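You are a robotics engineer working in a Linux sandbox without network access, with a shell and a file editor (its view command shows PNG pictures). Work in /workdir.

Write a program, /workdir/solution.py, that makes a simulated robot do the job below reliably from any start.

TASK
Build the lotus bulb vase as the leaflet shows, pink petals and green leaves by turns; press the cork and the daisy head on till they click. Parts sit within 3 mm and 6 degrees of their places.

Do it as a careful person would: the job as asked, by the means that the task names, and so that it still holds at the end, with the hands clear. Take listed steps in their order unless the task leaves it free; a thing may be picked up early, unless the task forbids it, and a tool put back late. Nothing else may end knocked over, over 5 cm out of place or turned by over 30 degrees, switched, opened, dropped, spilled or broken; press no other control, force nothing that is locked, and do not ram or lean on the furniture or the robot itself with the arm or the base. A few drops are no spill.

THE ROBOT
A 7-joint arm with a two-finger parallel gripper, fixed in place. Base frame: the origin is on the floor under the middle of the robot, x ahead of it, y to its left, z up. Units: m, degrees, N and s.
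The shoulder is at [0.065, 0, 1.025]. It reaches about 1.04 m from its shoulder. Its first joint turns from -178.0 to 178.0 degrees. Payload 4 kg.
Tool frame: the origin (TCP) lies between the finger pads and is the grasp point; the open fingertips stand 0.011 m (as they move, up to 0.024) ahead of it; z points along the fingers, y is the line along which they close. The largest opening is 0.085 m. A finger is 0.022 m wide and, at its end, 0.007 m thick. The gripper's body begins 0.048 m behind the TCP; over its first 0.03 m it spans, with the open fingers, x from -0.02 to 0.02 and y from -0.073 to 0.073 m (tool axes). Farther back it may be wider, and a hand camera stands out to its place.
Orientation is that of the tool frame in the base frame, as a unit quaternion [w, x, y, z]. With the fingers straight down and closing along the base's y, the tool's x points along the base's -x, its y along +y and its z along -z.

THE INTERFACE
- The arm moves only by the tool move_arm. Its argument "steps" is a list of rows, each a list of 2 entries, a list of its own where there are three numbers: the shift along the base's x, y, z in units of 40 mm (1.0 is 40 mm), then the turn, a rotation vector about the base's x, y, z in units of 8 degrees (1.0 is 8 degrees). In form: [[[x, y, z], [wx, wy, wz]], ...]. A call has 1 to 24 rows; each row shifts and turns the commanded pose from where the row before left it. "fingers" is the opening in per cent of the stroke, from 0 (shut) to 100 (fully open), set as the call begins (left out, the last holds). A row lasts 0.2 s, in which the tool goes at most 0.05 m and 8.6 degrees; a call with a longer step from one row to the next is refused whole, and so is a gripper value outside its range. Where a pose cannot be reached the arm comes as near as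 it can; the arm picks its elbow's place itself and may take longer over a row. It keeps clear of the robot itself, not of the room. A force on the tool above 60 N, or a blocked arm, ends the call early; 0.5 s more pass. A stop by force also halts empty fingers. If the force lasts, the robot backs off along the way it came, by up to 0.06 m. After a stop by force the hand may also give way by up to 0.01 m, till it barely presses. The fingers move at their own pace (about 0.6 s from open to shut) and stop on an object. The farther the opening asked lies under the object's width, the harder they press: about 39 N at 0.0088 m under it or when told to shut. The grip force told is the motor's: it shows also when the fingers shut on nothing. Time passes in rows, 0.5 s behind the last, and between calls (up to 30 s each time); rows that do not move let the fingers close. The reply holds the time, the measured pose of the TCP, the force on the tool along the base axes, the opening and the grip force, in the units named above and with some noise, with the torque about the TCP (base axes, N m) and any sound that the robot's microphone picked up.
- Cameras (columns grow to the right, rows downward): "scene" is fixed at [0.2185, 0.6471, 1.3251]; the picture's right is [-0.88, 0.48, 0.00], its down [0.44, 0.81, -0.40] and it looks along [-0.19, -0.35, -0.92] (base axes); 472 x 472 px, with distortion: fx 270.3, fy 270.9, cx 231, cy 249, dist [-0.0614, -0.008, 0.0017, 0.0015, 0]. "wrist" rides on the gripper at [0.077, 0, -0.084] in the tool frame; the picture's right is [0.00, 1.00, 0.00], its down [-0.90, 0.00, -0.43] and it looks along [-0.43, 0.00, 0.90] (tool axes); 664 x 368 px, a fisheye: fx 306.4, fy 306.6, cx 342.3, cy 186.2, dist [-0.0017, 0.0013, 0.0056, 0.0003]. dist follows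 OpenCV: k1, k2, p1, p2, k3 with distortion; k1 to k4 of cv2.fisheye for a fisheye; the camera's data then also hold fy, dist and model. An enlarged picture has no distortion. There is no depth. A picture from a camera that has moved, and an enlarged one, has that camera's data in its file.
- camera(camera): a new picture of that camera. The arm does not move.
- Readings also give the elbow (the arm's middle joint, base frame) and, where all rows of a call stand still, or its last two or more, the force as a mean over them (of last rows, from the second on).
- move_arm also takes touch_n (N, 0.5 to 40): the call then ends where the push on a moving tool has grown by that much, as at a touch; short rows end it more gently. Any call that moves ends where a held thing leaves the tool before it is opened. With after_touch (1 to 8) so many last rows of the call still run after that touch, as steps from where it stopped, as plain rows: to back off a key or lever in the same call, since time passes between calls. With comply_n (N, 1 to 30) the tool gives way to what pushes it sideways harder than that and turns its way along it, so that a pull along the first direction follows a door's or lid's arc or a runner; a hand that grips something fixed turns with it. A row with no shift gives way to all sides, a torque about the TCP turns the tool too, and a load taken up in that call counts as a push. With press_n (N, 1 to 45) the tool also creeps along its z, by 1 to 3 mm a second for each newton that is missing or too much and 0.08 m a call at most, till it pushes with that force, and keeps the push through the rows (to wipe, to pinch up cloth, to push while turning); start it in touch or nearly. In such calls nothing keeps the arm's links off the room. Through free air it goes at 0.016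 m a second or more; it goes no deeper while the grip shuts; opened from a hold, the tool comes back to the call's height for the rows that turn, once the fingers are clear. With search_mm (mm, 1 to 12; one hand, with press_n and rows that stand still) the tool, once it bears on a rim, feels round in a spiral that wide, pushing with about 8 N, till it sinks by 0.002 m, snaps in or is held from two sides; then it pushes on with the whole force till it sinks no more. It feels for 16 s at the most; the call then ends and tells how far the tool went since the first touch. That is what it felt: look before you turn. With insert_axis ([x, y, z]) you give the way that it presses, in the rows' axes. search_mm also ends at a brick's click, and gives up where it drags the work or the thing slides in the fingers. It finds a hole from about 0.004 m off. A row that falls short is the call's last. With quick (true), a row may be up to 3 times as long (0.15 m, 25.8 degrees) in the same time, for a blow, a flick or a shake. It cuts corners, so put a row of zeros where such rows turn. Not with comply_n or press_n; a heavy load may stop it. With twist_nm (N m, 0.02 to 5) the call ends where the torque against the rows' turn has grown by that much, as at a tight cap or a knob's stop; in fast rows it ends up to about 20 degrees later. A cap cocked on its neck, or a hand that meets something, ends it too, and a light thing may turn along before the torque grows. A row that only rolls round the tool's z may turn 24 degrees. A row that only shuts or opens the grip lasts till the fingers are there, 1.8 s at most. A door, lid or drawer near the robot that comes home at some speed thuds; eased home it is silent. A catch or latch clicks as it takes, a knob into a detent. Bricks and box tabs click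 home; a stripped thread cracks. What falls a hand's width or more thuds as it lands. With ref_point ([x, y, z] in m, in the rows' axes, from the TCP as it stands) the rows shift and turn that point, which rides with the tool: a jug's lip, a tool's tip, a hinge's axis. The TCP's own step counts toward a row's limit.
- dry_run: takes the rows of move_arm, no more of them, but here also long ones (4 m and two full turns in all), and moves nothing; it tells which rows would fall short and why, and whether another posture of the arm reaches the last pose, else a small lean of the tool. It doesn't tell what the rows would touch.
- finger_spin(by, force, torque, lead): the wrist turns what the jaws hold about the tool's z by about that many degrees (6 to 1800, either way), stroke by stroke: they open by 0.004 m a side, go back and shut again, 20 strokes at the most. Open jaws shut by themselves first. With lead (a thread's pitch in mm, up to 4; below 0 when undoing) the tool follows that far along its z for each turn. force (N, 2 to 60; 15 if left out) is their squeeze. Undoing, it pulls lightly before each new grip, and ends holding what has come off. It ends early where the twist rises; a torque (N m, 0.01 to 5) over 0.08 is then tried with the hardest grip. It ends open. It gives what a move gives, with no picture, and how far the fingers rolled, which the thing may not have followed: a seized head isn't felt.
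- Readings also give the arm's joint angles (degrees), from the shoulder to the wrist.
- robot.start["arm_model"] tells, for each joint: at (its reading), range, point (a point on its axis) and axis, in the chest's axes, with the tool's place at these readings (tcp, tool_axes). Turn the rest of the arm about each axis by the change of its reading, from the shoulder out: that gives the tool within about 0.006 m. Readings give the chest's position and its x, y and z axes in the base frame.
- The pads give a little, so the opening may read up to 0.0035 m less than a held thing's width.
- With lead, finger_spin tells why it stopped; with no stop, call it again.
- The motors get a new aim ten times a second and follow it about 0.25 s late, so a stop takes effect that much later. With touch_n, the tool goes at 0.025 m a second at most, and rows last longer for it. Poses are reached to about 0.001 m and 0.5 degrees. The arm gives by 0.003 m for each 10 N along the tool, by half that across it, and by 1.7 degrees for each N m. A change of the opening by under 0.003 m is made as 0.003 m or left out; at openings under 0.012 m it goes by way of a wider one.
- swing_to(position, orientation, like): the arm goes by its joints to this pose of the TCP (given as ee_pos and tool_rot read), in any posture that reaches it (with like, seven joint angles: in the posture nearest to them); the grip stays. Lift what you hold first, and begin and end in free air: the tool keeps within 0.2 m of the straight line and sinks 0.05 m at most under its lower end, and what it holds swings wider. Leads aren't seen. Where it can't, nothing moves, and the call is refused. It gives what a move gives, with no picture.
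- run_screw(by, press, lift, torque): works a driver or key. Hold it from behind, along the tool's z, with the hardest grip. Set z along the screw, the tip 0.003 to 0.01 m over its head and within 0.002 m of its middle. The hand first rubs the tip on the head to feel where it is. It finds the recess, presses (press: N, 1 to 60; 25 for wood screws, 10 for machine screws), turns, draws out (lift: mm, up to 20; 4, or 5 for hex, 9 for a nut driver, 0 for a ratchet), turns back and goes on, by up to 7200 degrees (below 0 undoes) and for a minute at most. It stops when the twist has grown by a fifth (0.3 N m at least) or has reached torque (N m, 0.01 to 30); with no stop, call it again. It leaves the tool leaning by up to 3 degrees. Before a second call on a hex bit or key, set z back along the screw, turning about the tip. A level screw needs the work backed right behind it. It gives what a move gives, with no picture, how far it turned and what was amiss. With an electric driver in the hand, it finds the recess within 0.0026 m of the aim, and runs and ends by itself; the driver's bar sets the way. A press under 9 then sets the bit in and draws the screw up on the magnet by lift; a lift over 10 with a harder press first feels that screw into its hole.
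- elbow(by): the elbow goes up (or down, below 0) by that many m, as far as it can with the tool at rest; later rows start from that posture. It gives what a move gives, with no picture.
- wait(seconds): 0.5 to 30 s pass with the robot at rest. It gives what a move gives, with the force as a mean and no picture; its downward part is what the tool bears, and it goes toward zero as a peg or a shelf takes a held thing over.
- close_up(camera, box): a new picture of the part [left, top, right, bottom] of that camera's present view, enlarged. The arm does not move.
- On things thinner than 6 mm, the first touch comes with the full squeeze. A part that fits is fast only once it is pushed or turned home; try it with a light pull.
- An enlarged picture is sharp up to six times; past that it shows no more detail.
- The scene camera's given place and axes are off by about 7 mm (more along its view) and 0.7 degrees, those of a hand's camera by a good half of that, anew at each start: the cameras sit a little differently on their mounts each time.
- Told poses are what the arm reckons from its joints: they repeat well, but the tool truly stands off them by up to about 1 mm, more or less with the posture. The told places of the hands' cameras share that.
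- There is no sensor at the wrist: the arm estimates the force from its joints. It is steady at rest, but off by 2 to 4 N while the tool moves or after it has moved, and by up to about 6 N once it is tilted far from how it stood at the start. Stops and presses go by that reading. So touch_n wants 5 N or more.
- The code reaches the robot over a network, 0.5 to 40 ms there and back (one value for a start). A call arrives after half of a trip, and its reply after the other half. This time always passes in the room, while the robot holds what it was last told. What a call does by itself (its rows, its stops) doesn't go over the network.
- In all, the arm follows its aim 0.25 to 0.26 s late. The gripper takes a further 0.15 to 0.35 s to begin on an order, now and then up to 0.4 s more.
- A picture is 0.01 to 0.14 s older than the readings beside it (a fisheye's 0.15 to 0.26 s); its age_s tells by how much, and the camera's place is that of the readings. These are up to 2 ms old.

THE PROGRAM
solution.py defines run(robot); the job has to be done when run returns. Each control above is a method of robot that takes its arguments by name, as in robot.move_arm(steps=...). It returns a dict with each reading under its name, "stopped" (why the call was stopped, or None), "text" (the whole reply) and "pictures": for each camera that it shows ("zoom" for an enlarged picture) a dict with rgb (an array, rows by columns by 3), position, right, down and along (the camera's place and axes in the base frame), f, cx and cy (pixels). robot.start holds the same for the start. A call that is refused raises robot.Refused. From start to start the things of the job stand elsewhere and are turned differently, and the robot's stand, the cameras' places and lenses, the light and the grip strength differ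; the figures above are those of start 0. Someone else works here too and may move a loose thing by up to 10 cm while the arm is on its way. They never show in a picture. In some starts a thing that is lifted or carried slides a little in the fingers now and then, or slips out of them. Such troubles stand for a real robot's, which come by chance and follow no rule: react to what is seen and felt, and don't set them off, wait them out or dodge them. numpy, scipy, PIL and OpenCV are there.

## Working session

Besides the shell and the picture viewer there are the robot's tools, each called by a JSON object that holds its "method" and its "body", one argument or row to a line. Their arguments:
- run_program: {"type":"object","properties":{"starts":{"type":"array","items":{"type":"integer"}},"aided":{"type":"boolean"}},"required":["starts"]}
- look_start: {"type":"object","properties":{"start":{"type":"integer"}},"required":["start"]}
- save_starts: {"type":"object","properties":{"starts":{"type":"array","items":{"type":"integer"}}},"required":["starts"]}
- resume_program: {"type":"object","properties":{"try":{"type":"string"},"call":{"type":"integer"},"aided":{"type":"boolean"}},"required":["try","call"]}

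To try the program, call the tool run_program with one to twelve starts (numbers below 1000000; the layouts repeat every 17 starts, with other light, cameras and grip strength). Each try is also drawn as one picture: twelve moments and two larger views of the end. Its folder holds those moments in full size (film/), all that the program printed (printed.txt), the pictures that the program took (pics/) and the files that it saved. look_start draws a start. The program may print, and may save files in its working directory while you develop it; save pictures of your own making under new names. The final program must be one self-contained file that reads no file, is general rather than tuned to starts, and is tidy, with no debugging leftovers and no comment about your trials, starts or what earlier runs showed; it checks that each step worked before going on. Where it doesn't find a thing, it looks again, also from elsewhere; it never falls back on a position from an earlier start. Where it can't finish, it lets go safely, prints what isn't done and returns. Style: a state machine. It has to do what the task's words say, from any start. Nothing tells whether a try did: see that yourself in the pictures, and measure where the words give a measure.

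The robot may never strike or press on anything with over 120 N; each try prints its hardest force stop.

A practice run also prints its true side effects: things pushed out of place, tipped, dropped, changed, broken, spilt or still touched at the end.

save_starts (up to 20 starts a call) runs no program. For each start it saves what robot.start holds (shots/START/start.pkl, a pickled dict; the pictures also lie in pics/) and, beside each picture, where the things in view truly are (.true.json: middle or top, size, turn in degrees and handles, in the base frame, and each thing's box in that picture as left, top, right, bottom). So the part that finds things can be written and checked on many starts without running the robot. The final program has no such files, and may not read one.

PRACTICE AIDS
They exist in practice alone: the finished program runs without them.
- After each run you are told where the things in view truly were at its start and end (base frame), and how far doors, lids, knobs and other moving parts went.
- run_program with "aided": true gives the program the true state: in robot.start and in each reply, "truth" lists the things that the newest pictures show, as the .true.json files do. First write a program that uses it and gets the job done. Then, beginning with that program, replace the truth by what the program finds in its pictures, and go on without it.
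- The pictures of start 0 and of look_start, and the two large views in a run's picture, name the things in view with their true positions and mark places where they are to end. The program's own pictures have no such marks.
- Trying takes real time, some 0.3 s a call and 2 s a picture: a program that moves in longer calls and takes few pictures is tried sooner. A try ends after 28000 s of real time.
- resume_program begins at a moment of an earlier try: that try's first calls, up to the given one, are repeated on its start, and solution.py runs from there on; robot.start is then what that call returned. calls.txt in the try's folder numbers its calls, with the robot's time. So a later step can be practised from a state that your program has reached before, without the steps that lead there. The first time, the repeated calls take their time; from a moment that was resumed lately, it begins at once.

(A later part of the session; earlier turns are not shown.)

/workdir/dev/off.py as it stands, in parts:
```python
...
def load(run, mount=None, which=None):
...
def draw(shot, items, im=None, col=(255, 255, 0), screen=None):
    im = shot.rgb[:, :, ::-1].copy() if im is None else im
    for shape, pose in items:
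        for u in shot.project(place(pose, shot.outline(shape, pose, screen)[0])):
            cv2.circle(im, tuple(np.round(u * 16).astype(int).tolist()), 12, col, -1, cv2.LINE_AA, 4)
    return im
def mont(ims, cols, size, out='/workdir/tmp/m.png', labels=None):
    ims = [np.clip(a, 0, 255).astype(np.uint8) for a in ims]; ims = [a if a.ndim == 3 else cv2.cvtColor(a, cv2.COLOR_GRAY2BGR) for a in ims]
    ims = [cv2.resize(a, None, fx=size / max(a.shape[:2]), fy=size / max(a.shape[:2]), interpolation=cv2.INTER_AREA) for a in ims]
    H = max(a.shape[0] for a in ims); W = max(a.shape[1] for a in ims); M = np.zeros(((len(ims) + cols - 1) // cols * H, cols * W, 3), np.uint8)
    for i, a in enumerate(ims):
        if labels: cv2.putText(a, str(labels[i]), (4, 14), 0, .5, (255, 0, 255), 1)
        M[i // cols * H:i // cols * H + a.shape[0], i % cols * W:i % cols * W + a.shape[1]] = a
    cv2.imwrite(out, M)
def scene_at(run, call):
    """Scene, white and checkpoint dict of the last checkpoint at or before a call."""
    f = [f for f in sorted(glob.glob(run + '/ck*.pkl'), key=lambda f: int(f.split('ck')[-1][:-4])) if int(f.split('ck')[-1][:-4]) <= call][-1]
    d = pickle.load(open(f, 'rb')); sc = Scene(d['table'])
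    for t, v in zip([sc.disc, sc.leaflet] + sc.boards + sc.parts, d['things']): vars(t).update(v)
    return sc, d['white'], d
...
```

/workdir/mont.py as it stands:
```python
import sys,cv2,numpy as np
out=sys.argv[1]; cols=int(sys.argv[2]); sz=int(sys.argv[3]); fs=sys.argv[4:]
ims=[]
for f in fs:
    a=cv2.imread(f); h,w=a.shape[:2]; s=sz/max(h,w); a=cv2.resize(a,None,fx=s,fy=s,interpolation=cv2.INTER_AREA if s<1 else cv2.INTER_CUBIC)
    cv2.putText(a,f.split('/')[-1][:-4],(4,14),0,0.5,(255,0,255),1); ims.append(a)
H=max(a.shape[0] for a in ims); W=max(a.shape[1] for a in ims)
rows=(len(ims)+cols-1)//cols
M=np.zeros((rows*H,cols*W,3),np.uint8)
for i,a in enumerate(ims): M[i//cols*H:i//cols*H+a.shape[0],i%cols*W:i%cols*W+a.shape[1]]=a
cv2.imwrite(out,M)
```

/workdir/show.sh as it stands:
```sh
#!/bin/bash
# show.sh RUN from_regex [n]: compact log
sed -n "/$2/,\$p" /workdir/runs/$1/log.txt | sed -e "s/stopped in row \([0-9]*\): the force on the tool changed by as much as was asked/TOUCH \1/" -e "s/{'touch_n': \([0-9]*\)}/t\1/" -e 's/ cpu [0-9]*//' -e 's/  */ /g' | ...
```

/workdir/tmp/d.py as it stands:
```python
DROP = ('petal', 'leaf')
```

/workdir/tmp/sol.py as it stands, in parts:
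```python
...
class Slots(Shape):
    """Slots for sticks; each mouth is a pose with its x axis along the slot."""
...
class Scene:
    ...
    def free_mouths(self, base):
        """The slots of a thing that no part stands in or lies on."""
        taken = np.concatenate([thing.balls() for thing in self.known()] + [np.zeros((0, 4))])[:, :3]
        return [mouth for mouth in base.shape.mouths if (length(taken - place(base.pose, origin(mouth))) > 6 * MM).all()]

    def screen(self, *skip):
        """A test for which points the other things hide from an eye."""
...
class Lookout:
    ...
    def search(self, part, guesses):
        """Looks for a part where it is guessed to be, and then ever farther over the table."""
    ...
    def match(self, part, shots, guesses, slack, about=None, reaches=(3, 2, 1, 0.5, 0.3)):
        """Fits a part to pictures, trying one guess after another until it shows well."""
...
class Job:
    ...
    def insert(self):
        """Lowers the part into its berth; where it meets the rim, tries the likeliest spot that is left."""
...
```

```bash
cd /workdir; python3 story.py 036_start35 036_start36 036_start44 | cut -c1-900
```

```text
== 036_start35
large ring #49: p0/0>disc
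bulb #76: p0/0>disc
small ring #107: p0/0>bulb
cork #144: p130/50>table p40/50>bulb PRESS
petal #223: p5/8>disc DROP [329 451 823] !324 does not go in;
petal #343: p0/3>disc DROP [415 350 860] st 0.97/0.55 [446 330 781] t90 st-NO 0.97/0.55 [446 330 781] t90 p40/50>petal p0/0>disc
petal #456: p15/17>disc DROP [425 365 826] !477 SLIP; st 1.03/0.60 [449 343 780] t90 st-NO 1.03/0.60 [449 343 780] t90 p50/40>petal p15/15>disc
petal #570: p0/1>disc DROP [426 365 825] !657 does not go in; !664 disc is not where it was; FIND_DISC !675 disc is not where it was; FIND_DISC !686 disc is not where it was; FIND_DISC !697 disc is not where it was; FIND_DISC !708 disc is not where it was; FIND_DISC !719 disc is not where it was; FIND_DISC !730 disc is not where it was; FIND_DISC !741 disc is not where it was; FIND_DISC p15/12>disc !791 disc is not where it was; FIND_DISC !797 SLIP; st 1.03/0.47 [460 365 762] t90 st-NO 1.03/0.47 [460 365 762] t90 !809 no way to move the petal; GIVE_UP
leaf #809: p15/15>disc DROP [249 518 847] st-NO 0.00/0.00 [277 461 792] t11 st 0.74/0.53 [310 499 765] t95 p130/35>table p40/50>petal !958 does not go in; p10/10>disc !1004 disc is not where it was; FIND_DISC !1016 disc is not where it was; FIND_DISC !1027 disc is not where it was; FIND_DISC !1090 does not go in; !1097 disc is not where it was; FIND_DISC !1111 disc is not where it was; FIND_DISC !1195 does not go in; !1202 disc is not where it was; FIND_DISC !1262 does not go in; GIVE_UP
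leaf #1266: p10/11>disc !1282 disc is not where it was; FIND_DISC DROP [366 359 955] st-NO 0.20/0.16 [378 347 797 ] t26 st 0.78/0.69 [455 413 780] t88 p65/25>table p50/40>petal !1350 fingers missed the leaf; st-NO 0.00/0.00 [298 561 770] t90 st-NO 0.30/0.11 [559 261 792] t10 st-NO 0.12/0.05 [324 333 781] t90 !1499 is nowhere to be seen; st-NO 0.00/0.00 [298 561 770] t90 st-NO 0.21/0.14 [311 326 764] t90 st-NO 0.21/0.14 [311 326 764] t90 st-NO 0.00/0.00 [329 325 781] t90 st-NO 0.18/0.10 [348 288 761] t90 !1659 is nowhere to be seen; GIVE_UP
leaf #1659: p10/10>disc !1678 disc is not where it was; FIND_DISC DROP [372 353 900] st-NO 0.14/0.01 [379 354 797] t16 st-NO 0.09/0.04 [325 333 781] t91 st-NO 0.09/0.04 [325 333 781] t91 !1825 is nowhere to be seen; st-NO 0.26/0.11 [379 349 799] t20 !1957 is nowhere to be seen; GIVE_UP
leaf #1957: !1957 no way to move the leaf; st 1.04/0.67 [154 519 799] t0 !1971 no way to move the leaf; st 1.08/0.65 [153 518 798] t0 !1985 no way to move the leaf; GIVE_UP
stem #1985: p0/0>cork !2000 disc is not where it was; FIND_DISC !2011 disc is not where it was; FIND_DISC !2022 disc is not where it was; FIND_DISC !2033 disc is not where it was; FIND_DISC !2044 disc is not where it was; FIND_DISC !2055 disc is not where it was; FIND_DISC !2066 disc is not where it was; FIND_DISC !2078 disc is not where it was; FIND_DISC !2089 disc is not where it was; FIND_DISC !2100 disc is not where it was; FIND_DISC !2111 disc is not where it was; FIND_DISC !2122 disc is not where it was; FIND_DISC !2133 disc is not where it was; GIVE_UP
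== 036_start36
large ring #46: p0/0>disc
bulb #71: p130/25>table p50/55>disc !112 has turned in the fingers;
small ring #135: p0/0>bulb
cork #164: p0/0>bulb PRESS
petal #217: p0/1>disc !230 SLIP; st-NO 0.18/0.00 [404 454 806] t24 st 1.13/0.57 [515 501 761] t90 p115/25>table DROP [516 501 761] !275 did not come along; st 1.04/0.66 [514 500 761] t90 p115/25>table p30/60>disc !325 did not come along; st 1.01/0.78 [592 162 768] t90 st-NO 1.01/0.78 [592 162 768] t90 p78/12>table p30/60>disc !375 SLIP; st 1.01/0.70 [580 242 768] t90 st-NO 1.01/0.70 [580 242 768] t90 p102/12>table p30/60>disc !438 SLIP; st 0.83/0.43 [498 371 807] t24 p0/24>disc
petal #477: p10/13>disc DROP [495 459 823] !568 does not go in; !576 disc is not where it was; FIND_DISC
petal #602: p10/6>disc DROP [415 371 826] !624 SLIP; st 1.03/0.38 [393 347 774] t106 st-NO 1.03/0.38 [393 347 774] t106 p102/4>table p40/50>petal !670 SLIP; st 0.99/0.48 [477 331 777] t99 st-NO 0.99/0.48 [477 331 777] t99 p40/60>petal !758 does not go in; !829 does not go in; !894 does not go in; !959 does not go in; p10/10>disc
petal #1031: p10/12>disc DROP [179 602 827] !1049 did not come along; st 1.00/0.67 [204 582 810] t40 st-NO 1.00/0.67 [204 582 810] t40 p10/30>disc
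leaf #1123: p10/11>disc DROP [333 468 895] st-NO 0.00/0.00 [351 446 791 ] t20 st 0.84/0.76 [283 386 760] t90 p115/25>table p40/50>petal !1192 fingers missed the leaf; st-NO 0.28/0.12 [592 137 768] t90 !1319 is nowhere to be seen; st-NO 0.30/0.12 [592 137 768] t91 !1447 is nowhere to be seen; GIVE_UP
leaf #1447: p15/16>disc
leaf #1473: p10/11>disc DROP [413 345 899] st-NO 0.33/0.00 [462 366 797] t16 st-NO 0.27/0.13 [674 285 790] t164 !1618 is nowhere to be seen; st-NO 0.29/0.09 [462 365 798] t16 st-NO 0.29/0.09 [462 365 798] t16 !1747 is nowhere to be seen; GIVE_UP
leaf #1747: p5/6>disc DROP [275 645 873] st 0.75/0.55 [257 596 776] t90 st-NO 0.75/0.55 [257 596 776] t90 !1772 no way to move the leaf; st-NO 0.75/0.55 [257 596 776] t90 st 0.99/0.48 [260 591 787] t91 st-NO 0.99/0.48 [260 591 787] t91 !1797 no way to move the leaf; st 0.97/0.50 [259 591 788] t90 !1810 no way to move the leaf; GIVE_UP
stem #1810: p0/0>cork
daisy #1845: p0/0>stem !1866 daisy does not show in the; !1872 daisy does not show in the; !1878 daisy does not show in the; !1884 daisy does not show in the; !1890 daisy does not show in the; !1896 daisy does not show in the;
== 036_start44
large ring #47: p0/0>disc
bulb #78: p0/0>disc
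small ring #112: p0/0>bulb !122 SLIP; st 0.78/0.61 [509 145 778] t1 p0/0>bulb !164 small ring does not sit as; st-NO 0.45/0.66 [413 371 859] t1 !286 small ring is nowhere to b; st-NO 0.45/0.66 [413 371 859] t1 !407 small ring is nowhere to b; GIVE_UP
```

```bash
cd /workdir && ./show.sh 036_start44 "APPROACH small ring #112" 42 | grep -v "t7 z" | cut -c1-170; ./show.sh 036_start36 "APPROACH daisy" 50 | grep -E "measure|plan|INSERT|RECOVER" | cut -c1-140 | head -12;  ./show.sh 036_start36 "RECOVER leaf #1192" 6
```

```text
APPROACH small ring #112
 plan w43 cost 0.00 lean 0->0 roll 38->31 final ('bulb', 0) [ 0. 0. 17.8] pitch 0 open 57
 confirm small ring True 0.78/0.66 [509.2 148.4 777.9] tilt 0.0 moved [-0. -0.1 -0.1] shot 28
GRASP small ring #116
 #120 3 {'fingers': 40.0} z796.0 F [-2.9, 0.9, 0.1] w42.7 37.3 | | 
CARRY small ring #121
 #122 13 {} z912.2 F [-2.0, 0.3, 1.1] w31.5 0.0 | stopped in row 4: the held thing left the tool | 
RECOVER small ring #122 the hand did not get where it should (stopped in row 4: the held thing left the tool; the commanded pose is now the measured one)
 short 35.42
STAND_BACK small ring #122
LOCATE small ring #125
 study small ring True 0.78/0.61 [509.1 145.9 778.4] axis az 164 tilt 0.7 x tilt 89.3 sunk -0.3 from [510. 148. 778.] shots [29, 30, 31]
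APPROACH small ring #135
 plan w43 cost 0.00 lean 0->0 roll 30->106 final ('bulb', 0) [ 0. 0. 17.8] pitch 0 open 57
 confirm small ring True 0.78/0.65 [509. 145.9 777.9] tilt 0.0 moved [-0.1 -0. 0. ] shot 32
GRASP small ring #139
 #143 3 {'fingers': 40.0} z795.5 F [0.3, -0.8, 1.6] w42.7 37.4 | | 
CARRY small ring #144
 measure small ring 0.66/0.93 [1. 0.98 1.67] mm [ 0.4 -0.4 0.3] deg shot 34
 disc 0.99 [ 0.31 -0.35 0.56] mm [-0. 0. 0.] deg shot 35
 measure bulb 0.71/0.68 [ 0.23 0.1 -0.05] mm [ 0.2 -0.2 0. ] deg shot 36
INSERT small ring #151
 #156 24 t5 z886.2 F [1.1, -0.8, -0.7] w42.7 37.2 | | 
 #157 14 t5 z874.9 F [-1.3, 0.5, 0.1] w42.7 37.5 | TOUCH 14 |  at [0.4 0.2 0.7] aim [0. 0.]
RELEASE small ring #157
 short 0.73
CHECK small ring #160
 disc 1.00 [-0.19 0.33 -0.54] mm [0. 0. 0.] deg shot 37
 measure bulb 0.80/0.62 [ 0.05 0.09 -0.05] mm [ 0. -0. -0.] deg shot 38
 measure small ring 0.45/0.66 [0.16 0.24 2.11] mm [-0.1 0.5 0.5] deg shot 39
RECOVER small ring #164 the small ring does not sit as it should
STAND_BACK small ring #164
LOCATE small ring #167
 study small ring False 0.45/0.66 [413.1 371.6 859.7] axis az 127 tilt 0.8 x tilt 90.7 sunk -76.1 from [413. 371. 858.] shots [39]
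RECOVER small ring #286 the small ring is nowhere to be seen
STAND_BACK small ring #286
LOCATE small ring #289
 plan w17 cost 0.00 lean 0->1 roll -130->-119 final ('stem', 0) [ 0. 0. 36.] pitch 0 open 31
 measure daisy 0.29/0.40 [-0.1 0.43 0.01] mm [0.3 0.1 0.9] deg shot 357
RECOVER daisy #1866 the daisy does not show in the fingers
 plan w17 cost 0.00 lean -1->1 roll -104->-104 final ('stem', 0) [-0.1 -0.1 35.3] pitch 0 open 17
 measure daisy 0.30/0.35 [-0.1 0.48 0.01] mm [0.4 0.2 0.9] deg shot 359
RECOVER daisy #1872 the daisy does not show in the fingers
 plan w17 cost 0.00 lean -1->1 roll -89->-89 final ('stem', 0) [-0.1 -0.1 35.3] pitch 0 open 17
 measure daisy 0.28/0.37 [-0.15 0.34 0.01] mm [-0. 0.3 0.8] deg shot 361
RECOVER daisy #1878 the daisy does not show in the fingers
 plan w17 cost 0.00 lean -1->1 roll -74->-74 final ('stem', 0) [-0.1 -0.1 35.3] pitch 0 open 17

RECOVER leaf #1192 the fingers missed the leaf
STAND_BACK leaf #1192
 #1193 3 {'fingers': 18.352941176470583} z793.8 F [3.4, -0.6, 0.5] w15.5 0.0 | | stops so far: 1, the hardest at 60 N
 #1194 5 {} z812.5 F [4.1, -0.6, 0.9] w15.5 0.1 | | stops so far: 1, the hardest at 60 N
 #1195 3 {'fingers': 47.05882352941176} z812.5 F [4.1, -0.6, 1.0] w39.6 0.0 | | stops so far: 1, the hardest at 60 N
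```

```bash
cd /workdir && python3 mont.py tmp/m.png 3 430 runs/036_start44/o034_* runs/036_start44/o039_* runs/036_start36/o357_* runs/035_start34/o108_* runs/035_start34/o103_* $(ls runs/036_start36/o*_s_leaf.jpg | sed -n 7p); ls runs/036_start36/o*_s_leaf.jpg | head -12 | xargs -n1 basename | tr '\n' ' '; grep -n "60 N" runs/036_start36/log.txt | head -1 | cut -c1-250
```

```text
o155_s_leaf.jpg o156_s_leaf.jpg o157_s_leaf.jpg o159_s_leaf.jpg o160_s_leaf.jpg o161_s_leaf.jpg o166_s_leaf.jpg o167_s_leaf.jpg o168_s_leaf.jpg o206_s_leaf.jpg o207_s_leaf.jpg o208_s_leaf.jpg 593:     #1192 3 {'fingers': 10.588235294117649} z793.8 F [3.6, -1.4, 1.5] w7.6 0.2 | stopped in row 2: the force on the tool passed its limit at 60 N (the readings are from after the stop) | stops so far: 1, the hardest at 60 N
```

View /workdir/tmp/m.png

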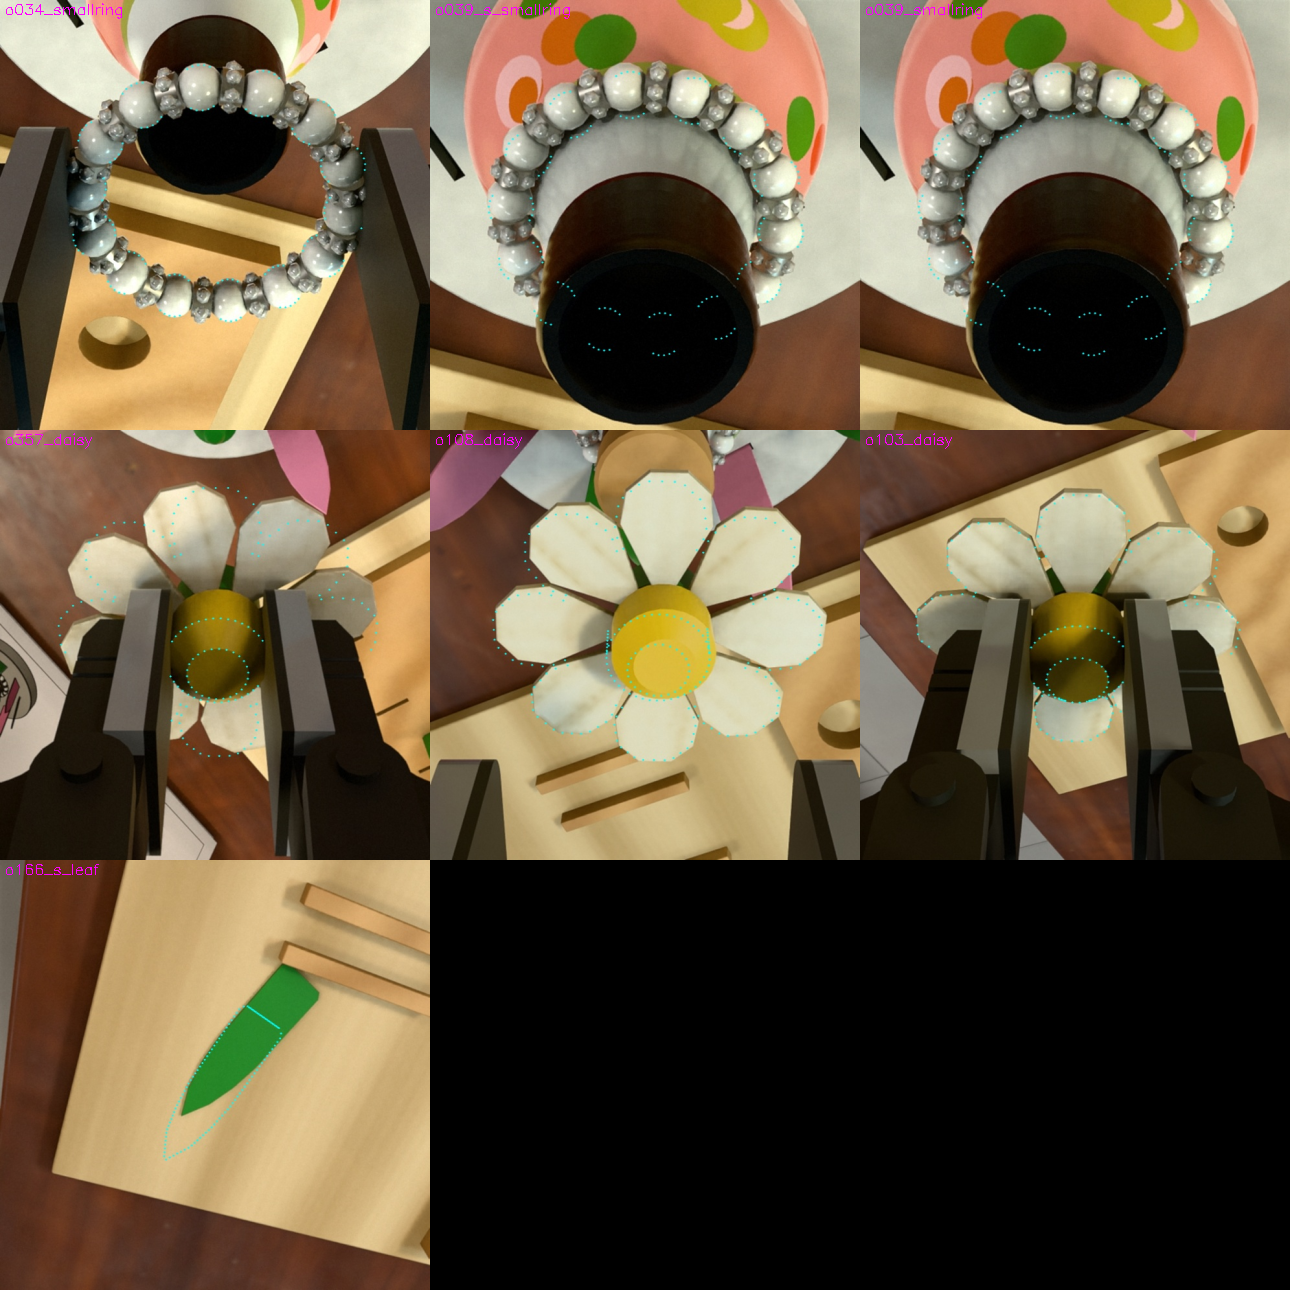

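```bash
cd /workdir && ./show.sh 036_start35 "APPROACH petal #570" 60 | grep -vE "t7 z|t5 z" | cut -c1-150 | head -24; ./show.sh 036_start36 "APPROACH petal #477" 60 | grep -vE "t7 z|t5 z" | cut -c1-150 | head -26;  ./show.sh 036_start36 "RELEASE leaf #117" 16 | cut -c1-150
```

```text
APPROACH petal #570
 plan w18 cost 0.00 lean 1->20 roll 53->119 final ('disc', 3) [ 0. 0. 58.1] pitch 0 open 32
 confirm petal True 0.75/0.60 [248.5 527.8 811.5] tilt 3.5 moved [ 1.1 -0.8 -0.3] shot 86
GRASP petal #574
 #578 3 {'fingers': 10.588235294117649} z826.7 F [0.3, -0.1, 1.4] w17.9 32.2 | | 
CARRY petal #579
 measure petal 0.87/0.91 [ 0.1 -1.35 0.03] mm [-1.1 -0.2 -0.1] deg shot 88
 disc 1.00 [ 0.05 -0.34 -0.13] mm [-0. 0. 0.] deg shot 89
INSERT petal #586
 DROP at [426. 365. 825.]
 #593 3 {'fingers': 10.588235294117649} z840.0 F [-1.7, 1.5, 0.9] w17.9 31.7 | | 
 #597 7 {} z839.5 F [0.2, -4.1, 9.6] w17.9 32.1 | | 
 #598 8 {} z839.5 F [0.7, -2.4, 9.3] w17.9 31.7 | | 
 #599 8 {} z839.5 F [0.4, -2.8, 11.1] w17.9 31.9 | | 
 #600 8 {} z839.5 F [0.1, -3.2, 13.0] w17.9 31.9 | | 
 #601 8 {} z839.4 F [-0.1, -3.5, 14.4] w17.9 31.9 | | 
 #602 8 {} z839.4 F [0.0, -3.4, 14.5] w17.9 31.7 | | 
 #603 8 {} z839.2 F [-0.5, -3.6, 16.3] w17.9 32.0 | | 
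 #607 5 {} z839.9 F [-0.2, -4.1, 8.5] w17.9 32.1 | | 
 #608 5 {} z839.0 F [0.8, -5.3, 12.1] w17.9 31.7 | | 
 #609 7 {} z838.5 F [1.6, -8.0, 14.6] w17.9 31.5 | | 
 #610 8 {} z834.2 F [1.3, -4.2, 9.9] w17.9 32.1 | | 
 #628 11 t6 z829.7 F [-0.8, -0.9, 0.4] w17.9 31.6 | TOUCH 4 |  at [-0.3 -0.5 8.3] aim [-0.3 0.3]

APPROACH petal #477
 plan w18 cost 0.05 lean 13->10 roll 94->0 final ('disc', 0) [-0. -3.1 57.9] pitch 10 open 32
 confirm petal True 0.83/0.71 [294.6 508.6 811.2] tilt 3.0 moved [-0.2 1. -0. ] shot 94
GRASP petal #481
 #485 3 {'fingers': 10.588235294117649} z825.2 F [2.2, 0.7, 0.6] w18.2 26.4 | | 
CARRY petal #486
 measure petal 0.99/0.79 [ 0.31 -0.95 -0.09] mm [-0.6 -0.1 0.2] deg shot 96
 disc 1.00 [-0.76 -0.38 -0.09] mm [0. 0. 0.] deg shot 97
INSERT petal #492
 DROP at [495. 459. 823.]
 #496 3 {'fingers': 10.588235294117649} z840.1 F [0.3, 0.3, 0.5] w18.2 26.2 | | 
 #502 7 {} z839.1 F [1.6, 2.5, 8.5] w18.2 26.5 | | 
 #503 8 {} z839.1 F [1.2, 2.3, 9.9] w18.2 26.8 | | 
 #504 8 {} z838.9 F [1.7, 2.2, 9.7] w18.2 26.9 | | 
 #505 8 {} z838.7 F [0.4, 0.5, 11.7] w18.2 27.2 | | 
 #506 8 {} z838.4 F [0.2, 0.4, 11.6] w18.2 27.1 | | 
 #525 8 {} z838.0 F [0.2, -1.1, 8.7] w18.2 27.0 | | 
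 #526 8 {} z837.9 F [0.4, -1.0, 8.3] w18.2 26.8 | | 
RECOVER petal #568 the petal does not go in
 short 16.86
BACK_OUT petal #568
 plan w18 cost 0.00 lean -1->30 roll -125->-125 final ('disc', 1) [-0.3 -2.6 57.8] pitch 11 open 18
CARRY petal #569
 measure petal 0.65/0.60 [-0.36 10.17 -8.09] mm [6.3 0.3 0.2] deg shot 99
 disc 0.00 [ 0. 0. -0.] mm [ 0. -0. 0.] deg shot 100
```

```bash
cd /workdir && grep -E "disc 0\.[0-5]" runs/036_start35/log.txt | awk '{printf "%s:%s ", $NF,$2}' | cut -c1-900; cat > tmp/a.py <<'E'
import sys,re; sys.path.insert(0,'dev')
from off import *
run='runs/036_start35'; call=0; items=[]
for l in open(run+'/log.txt'):
    m=re.match(r'[A-Z_]+ .*#(\d+)',l)
    if m: call=int(m[1])
    m=re.search(r'disc (0\.[0-3]\d).*shot (\d+)',l)
    if m and call>50: items.append((call,int(m[2]),m[1]))
ims=[];lab=[]
for call,n,sup in [items[i] for i in (0,3,6,12,16,-3)]:
    sc,white,d=scene_at(run,call); s=load(run,d['mount'],[n])[n]
    ims.append(draw(s,[(Slots(sc.free_mouths(sc.disc)),sc.disc.pose)],screen=sc.screen(sc.disc),col=(0,0,255))); lab.append(f'{n} {sup}')
mont(ims,3,400,labels=lab)
E
python3 tmp/a.py
```

```text
2:0.54 92:0.00 97:0.00 102:0.00 107:0.00 112:0.00 117:0.00 122:0.00 127:0.00 137:0.00 168:0.00 173:0.00 178:0.00 186:0.00 191:0.00 199:0.00 208:0.00 319:0.00 406:0.00 411:0.00 416:0.00 421:0.00 426:0.00 431:0.00 436:0.00 441:0.00 446:0.00 451:0.00 456:0.00 461:0.00 466:0.00 
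```

View /workdir/tmp/m.png

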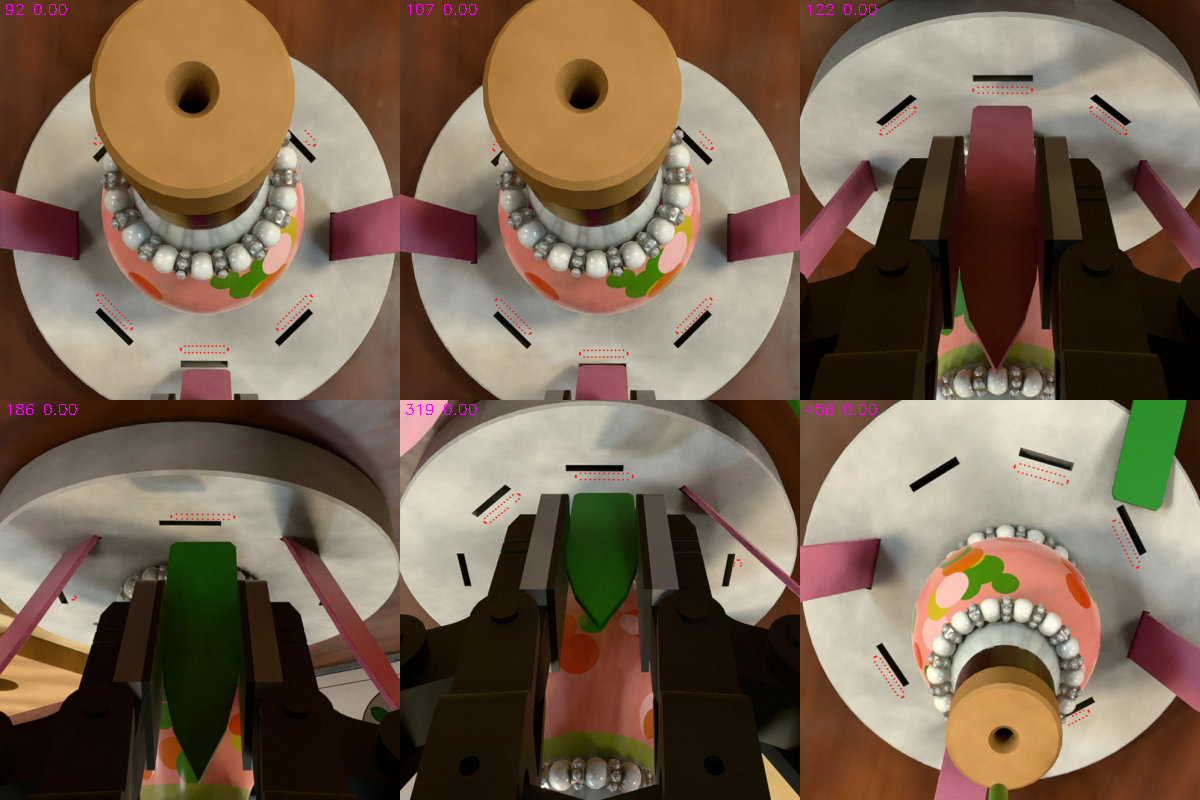

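```bash
cd /workdir && sed -n 566,593p runs/036_start36/log.txt | sed -e 's/  */ /g' -e 's/cpu.*//' | cut -c1-150; ./show.sh 036_start35 "APPROACH leaf #13[34]" 9 | cut -c1-150;  ./show.sh 036_start36 "GRASP petal #31[0-9]" 9 | cut -c1-150; ./show.sh 036_start36 "CARRY petal #6[89][0-9]" 14 | cut -c1-150
```

```text
RECOVER leaf #1135 
 short 64.98
STAND_BACK leaf #1135 
LOCATE leaf #1138 
 study leaf False 0.00/0.00 [351.4 446.8 791. ] axis az -130 tilt 20.5 x tilt 84.9 sunk 0.0 from [351. 447. 791.] shots [155, 156, 157] 
 study leaf True 0.84/0.76 [283.2 386.8 760.5] axis az -127 tilt 89.7 x tilt 91.7 sunk 0.7 from [283. 387. 761.] shots [159, 160, 161] 
APPROACH leaf #1161 
 plan w18 cost 4.48 lean 25->25 roll -4->68 final ('table', None) [ 0. 27.5 32.8] pitch 115 open 24 
 confirm leaf True 0.82/0.98 [283.3 386.8 760.8] tilt 90.0 moved [ 0.1 -0. 0. ] shot 162
GRASP leaf #1167 
 #1169 5 {'touch_n': 7} z791.4 F [3.6, 0.3, 1.0] w24.1 0.0 | | 
 #1170 3 {'touch_n': 7} z788.1 F [3.0, 0.0, 1.1] w24.1 0.0 | | 
 #1171 5 {} z786.2 F [1.7, -2.7, 11.6] w24.1 0.0 | | 
 #1172 3 {'fingers': 10.588235294117649} z786.2 F [2.4, -1.3, 11.2] w18.2 28.8 | | 
CARRY leaf #1173 
 measure leaf 0.75/1.00 [0.33 0.35 0.13] mm [ 0.4 -0.2 0.6] deg shot 164
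SET_DOWN leaf #1178 
 #1180 7 {'touch_n': 5} z794.0 F [0.3, 1.3, 6.7] w18.2 28.2 | | 
RELEASE leaf #1180 
 short -0.48
APPROACH leaf #1183 
 plan w18 cost 3.24 lean 50->40 roll 138->46 final ('petal board', None) [ 0. 24.9 44.4] pitch 40 open 24 
 confirm leaf True 0.83/0.80 [594.7 138.2 768.8] tilt 90.0 moved [0.4 0.1 0.1] shot 165
GRASP leaf #1187 
 #1189 5 {'touch_n': 7} z795.5 F [2.9, -1.4, -0.1] w23.8 0.2 | | 
 #1190 2 {'touch_n': 7} z793.9 F [3.6, -1.0, 0.2] w23.8 0.1 | | 
 #1191 5 {} z792.1 F [0.8, -0.6, 9.1] w23.8 0.1 | | 
 #1192 3 {'fingers': 10.588235294117649} z793.8 F [3.6, -1.4, 1.5] w7.6 0.2 | stopped in row 2: the force on the tool passed its limit at 60 N (the re

APPROACH leaf #1340
 plan w18 cost 3.30 lean 40->50 roll 124->-44 final ('petal board', None) [ 0. 26.6 40.1] pitch 50 open 24
 confirm leaf True 0.79/0.80 [298.1 561.6 770.8] tilt 89.9 moved [ 0.9 -0.6 -0. ] shot 222
GRASP leaf #1344
 #1346 5 t7 z800.1 F [1.5, -1.4, -0.9] w23.9 0.1 | | 
 #1348 3 t7 z797.5 F [-0.3, -1.9, 0.2] w23.9 0.1 | | 
RECOVER leaf #1350 the fingers missed the leaf
STAND_BACK leaf #1350

GRASP petal #318
 #320 5 t7 z792.3 F [1.7, -2.6, 2.7] w24.4 0.1 | | 
 #322 3 t7 z791.3 F [2.2, -2.7, 2.6] w24.4 0.0 | | 
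 #323 5 {} z789.6 F [-0.5, -4.0, 11.1] w24.4 0.0 | | 
 #324 3 {'fingers': 10.588235294117649} z789.7 F [1.3, -2.9, 12.7] w18.2 36.2 | | 
 #325 7 {} z794.7 F [1.5, -2.4, 2.7] w6.9 0.1 | stopped in row 4: the held thing left the tool | 
RECOVER petal #325 the petal did not come along
 short 81.31

CARRY petal #696
 measure petal 0.81/0.92 [-0.19 1.44 -0.84] mm [0.6 0.5 0.8] deg shot 124
INSERT petal #704
 #707 15 t5 z845.1 F [2.9, 0.8, 0.0] w18.2 32.8 | TOUCH 7 |  at [-0.5 -0.1 9.9] aim [ 0. -0.]
 #714 15 t5 z844.8 F [2.7, -0.8, 1.8] w18.2 33.3 | TOUCH 7 |  at [-0.1 0.9 9.8] aim [0. 0.6]
 #724 15 t5 z845.0 F [1.6, -0.7, -0.1] w18.2 31.8 | TOUCH 7 |  at [-0. -1.2 9.8] aim [-0. -0.9]
 #732 15 t5 z844.8 F [5.1, 0.4, 1.3] w18.2 32.7 | TOUCH 7 |  at [ 0. -0.3 9.6] aim [ 0.3 -0.3]
 #738 15 t5 z844.9 F [3.7, 0.9, 1.3] w18.2 32.7 | TOUCH 7 |  at [0.1 0.1 9.7] aim [0.6 0.3]
 #748 15 t5 z844.8 F [3.3, -1.0, 0.8] w18.2 32.2 | TOUCH 8 |  at [0.2 1.5 9.7] aim [0. 1.5]
 #753 15 t5 z845.1 F [3.8, -0.1, 1.8] w18.2 32.9 | TOUCH 7 |  at [ 0. -1.6 9.9] aim [ 0. -1.8]
 #757 15 t5 z844.9 F [3.6, -1.0, 2.5] w18.2 32.5 | TOUCH 7 |  at [0.6 0.5 9.8] aim [0.6 0.6]
RECOVER petal #758 the petal does not go in
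 short 14.15
```

```bash
cd /workdir && ./show.sh 036_start36 "APPROACH bulb #9" 24 | grep -v "t7 z" | cut -c1-150; cat > tmp/a.py <<'E'
import sys,re; sys.path.insert(0,'dev')
from off import *
run='runs/036_start36'; ims=[]; lab=[]
for call,n in [(704,125),(760,128),(830,131)]:
    sc,white,d=scene_at(run,call); s=load(run,d['mount'],[n])[n]; b=sc.boards[0]
    ims.append(draw(s,[(Slots(b.shape.mouths),b.pose),(b.shape,b.pose)],col=(0,0,255))); lab.append(n)
mont(ims,3,400,labels=lab)
E
python3 tmp/a.py
```

```text
APPROACH bulb #91
 plan w60 cost 1.73 lean 55->50 roll -133->45 final ('disc', 0) [ 4.1 0. 45. ] pitch 50 open 74
 confirm bulb True 0.64/0.32 [636.4 184.4 793.7] tilt 105.0 moved [ 1.4 -1.4 -0.4] shot 25
GRASP bulb #97
 #103 3 {'fingers': 59.99999999999999} z800.4 F [-0.1, 0.4, 3.1] w58.4 33.4 | | 
CARRY bulb #104
 measure bulb 0.65/0.67 [-3.27 1.25 3.87] mm [ 1.8 14. -0.9] deg shot 27
 disc 1.00 [-0.47 -0.48 -0.41] mm [ 0. 0. -0.] deg shot 28
RECOVER bulb #112 the bulb has turned in the fingers
 short 28.09
BACK_OUT bulb #112
 plan w60 cost 0.00 lean -1->64 roll 16->16 final ('disc', 0) [-10.9 -0.1 39.8] pitch 64 open 60
CARRY bulb #113
 measure bulb 0.71/0.57 [-0.39 0.08 -0.2 ] mm [-0.1 0.5 0.2] deg shot 30
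 disc 0.95 [ 0.19 -0.57 0.08] mm [-0. 0. -0.] deg shot 31
INSERT bulb #119
 #129 15 t5 z817.6 F [-1.9, -0.6, 6.9] w58.4 33.9 | TOUCH 15 |  at [-0.6 -0.1 0.3] aim [0. 0.]
RELEASE bulb #129
 short 0.33
CHECK bulb #132
 disc 0.91 [0.07 0.41 0.22] mm [ 0. 0. -0.1] deg shot 32
```

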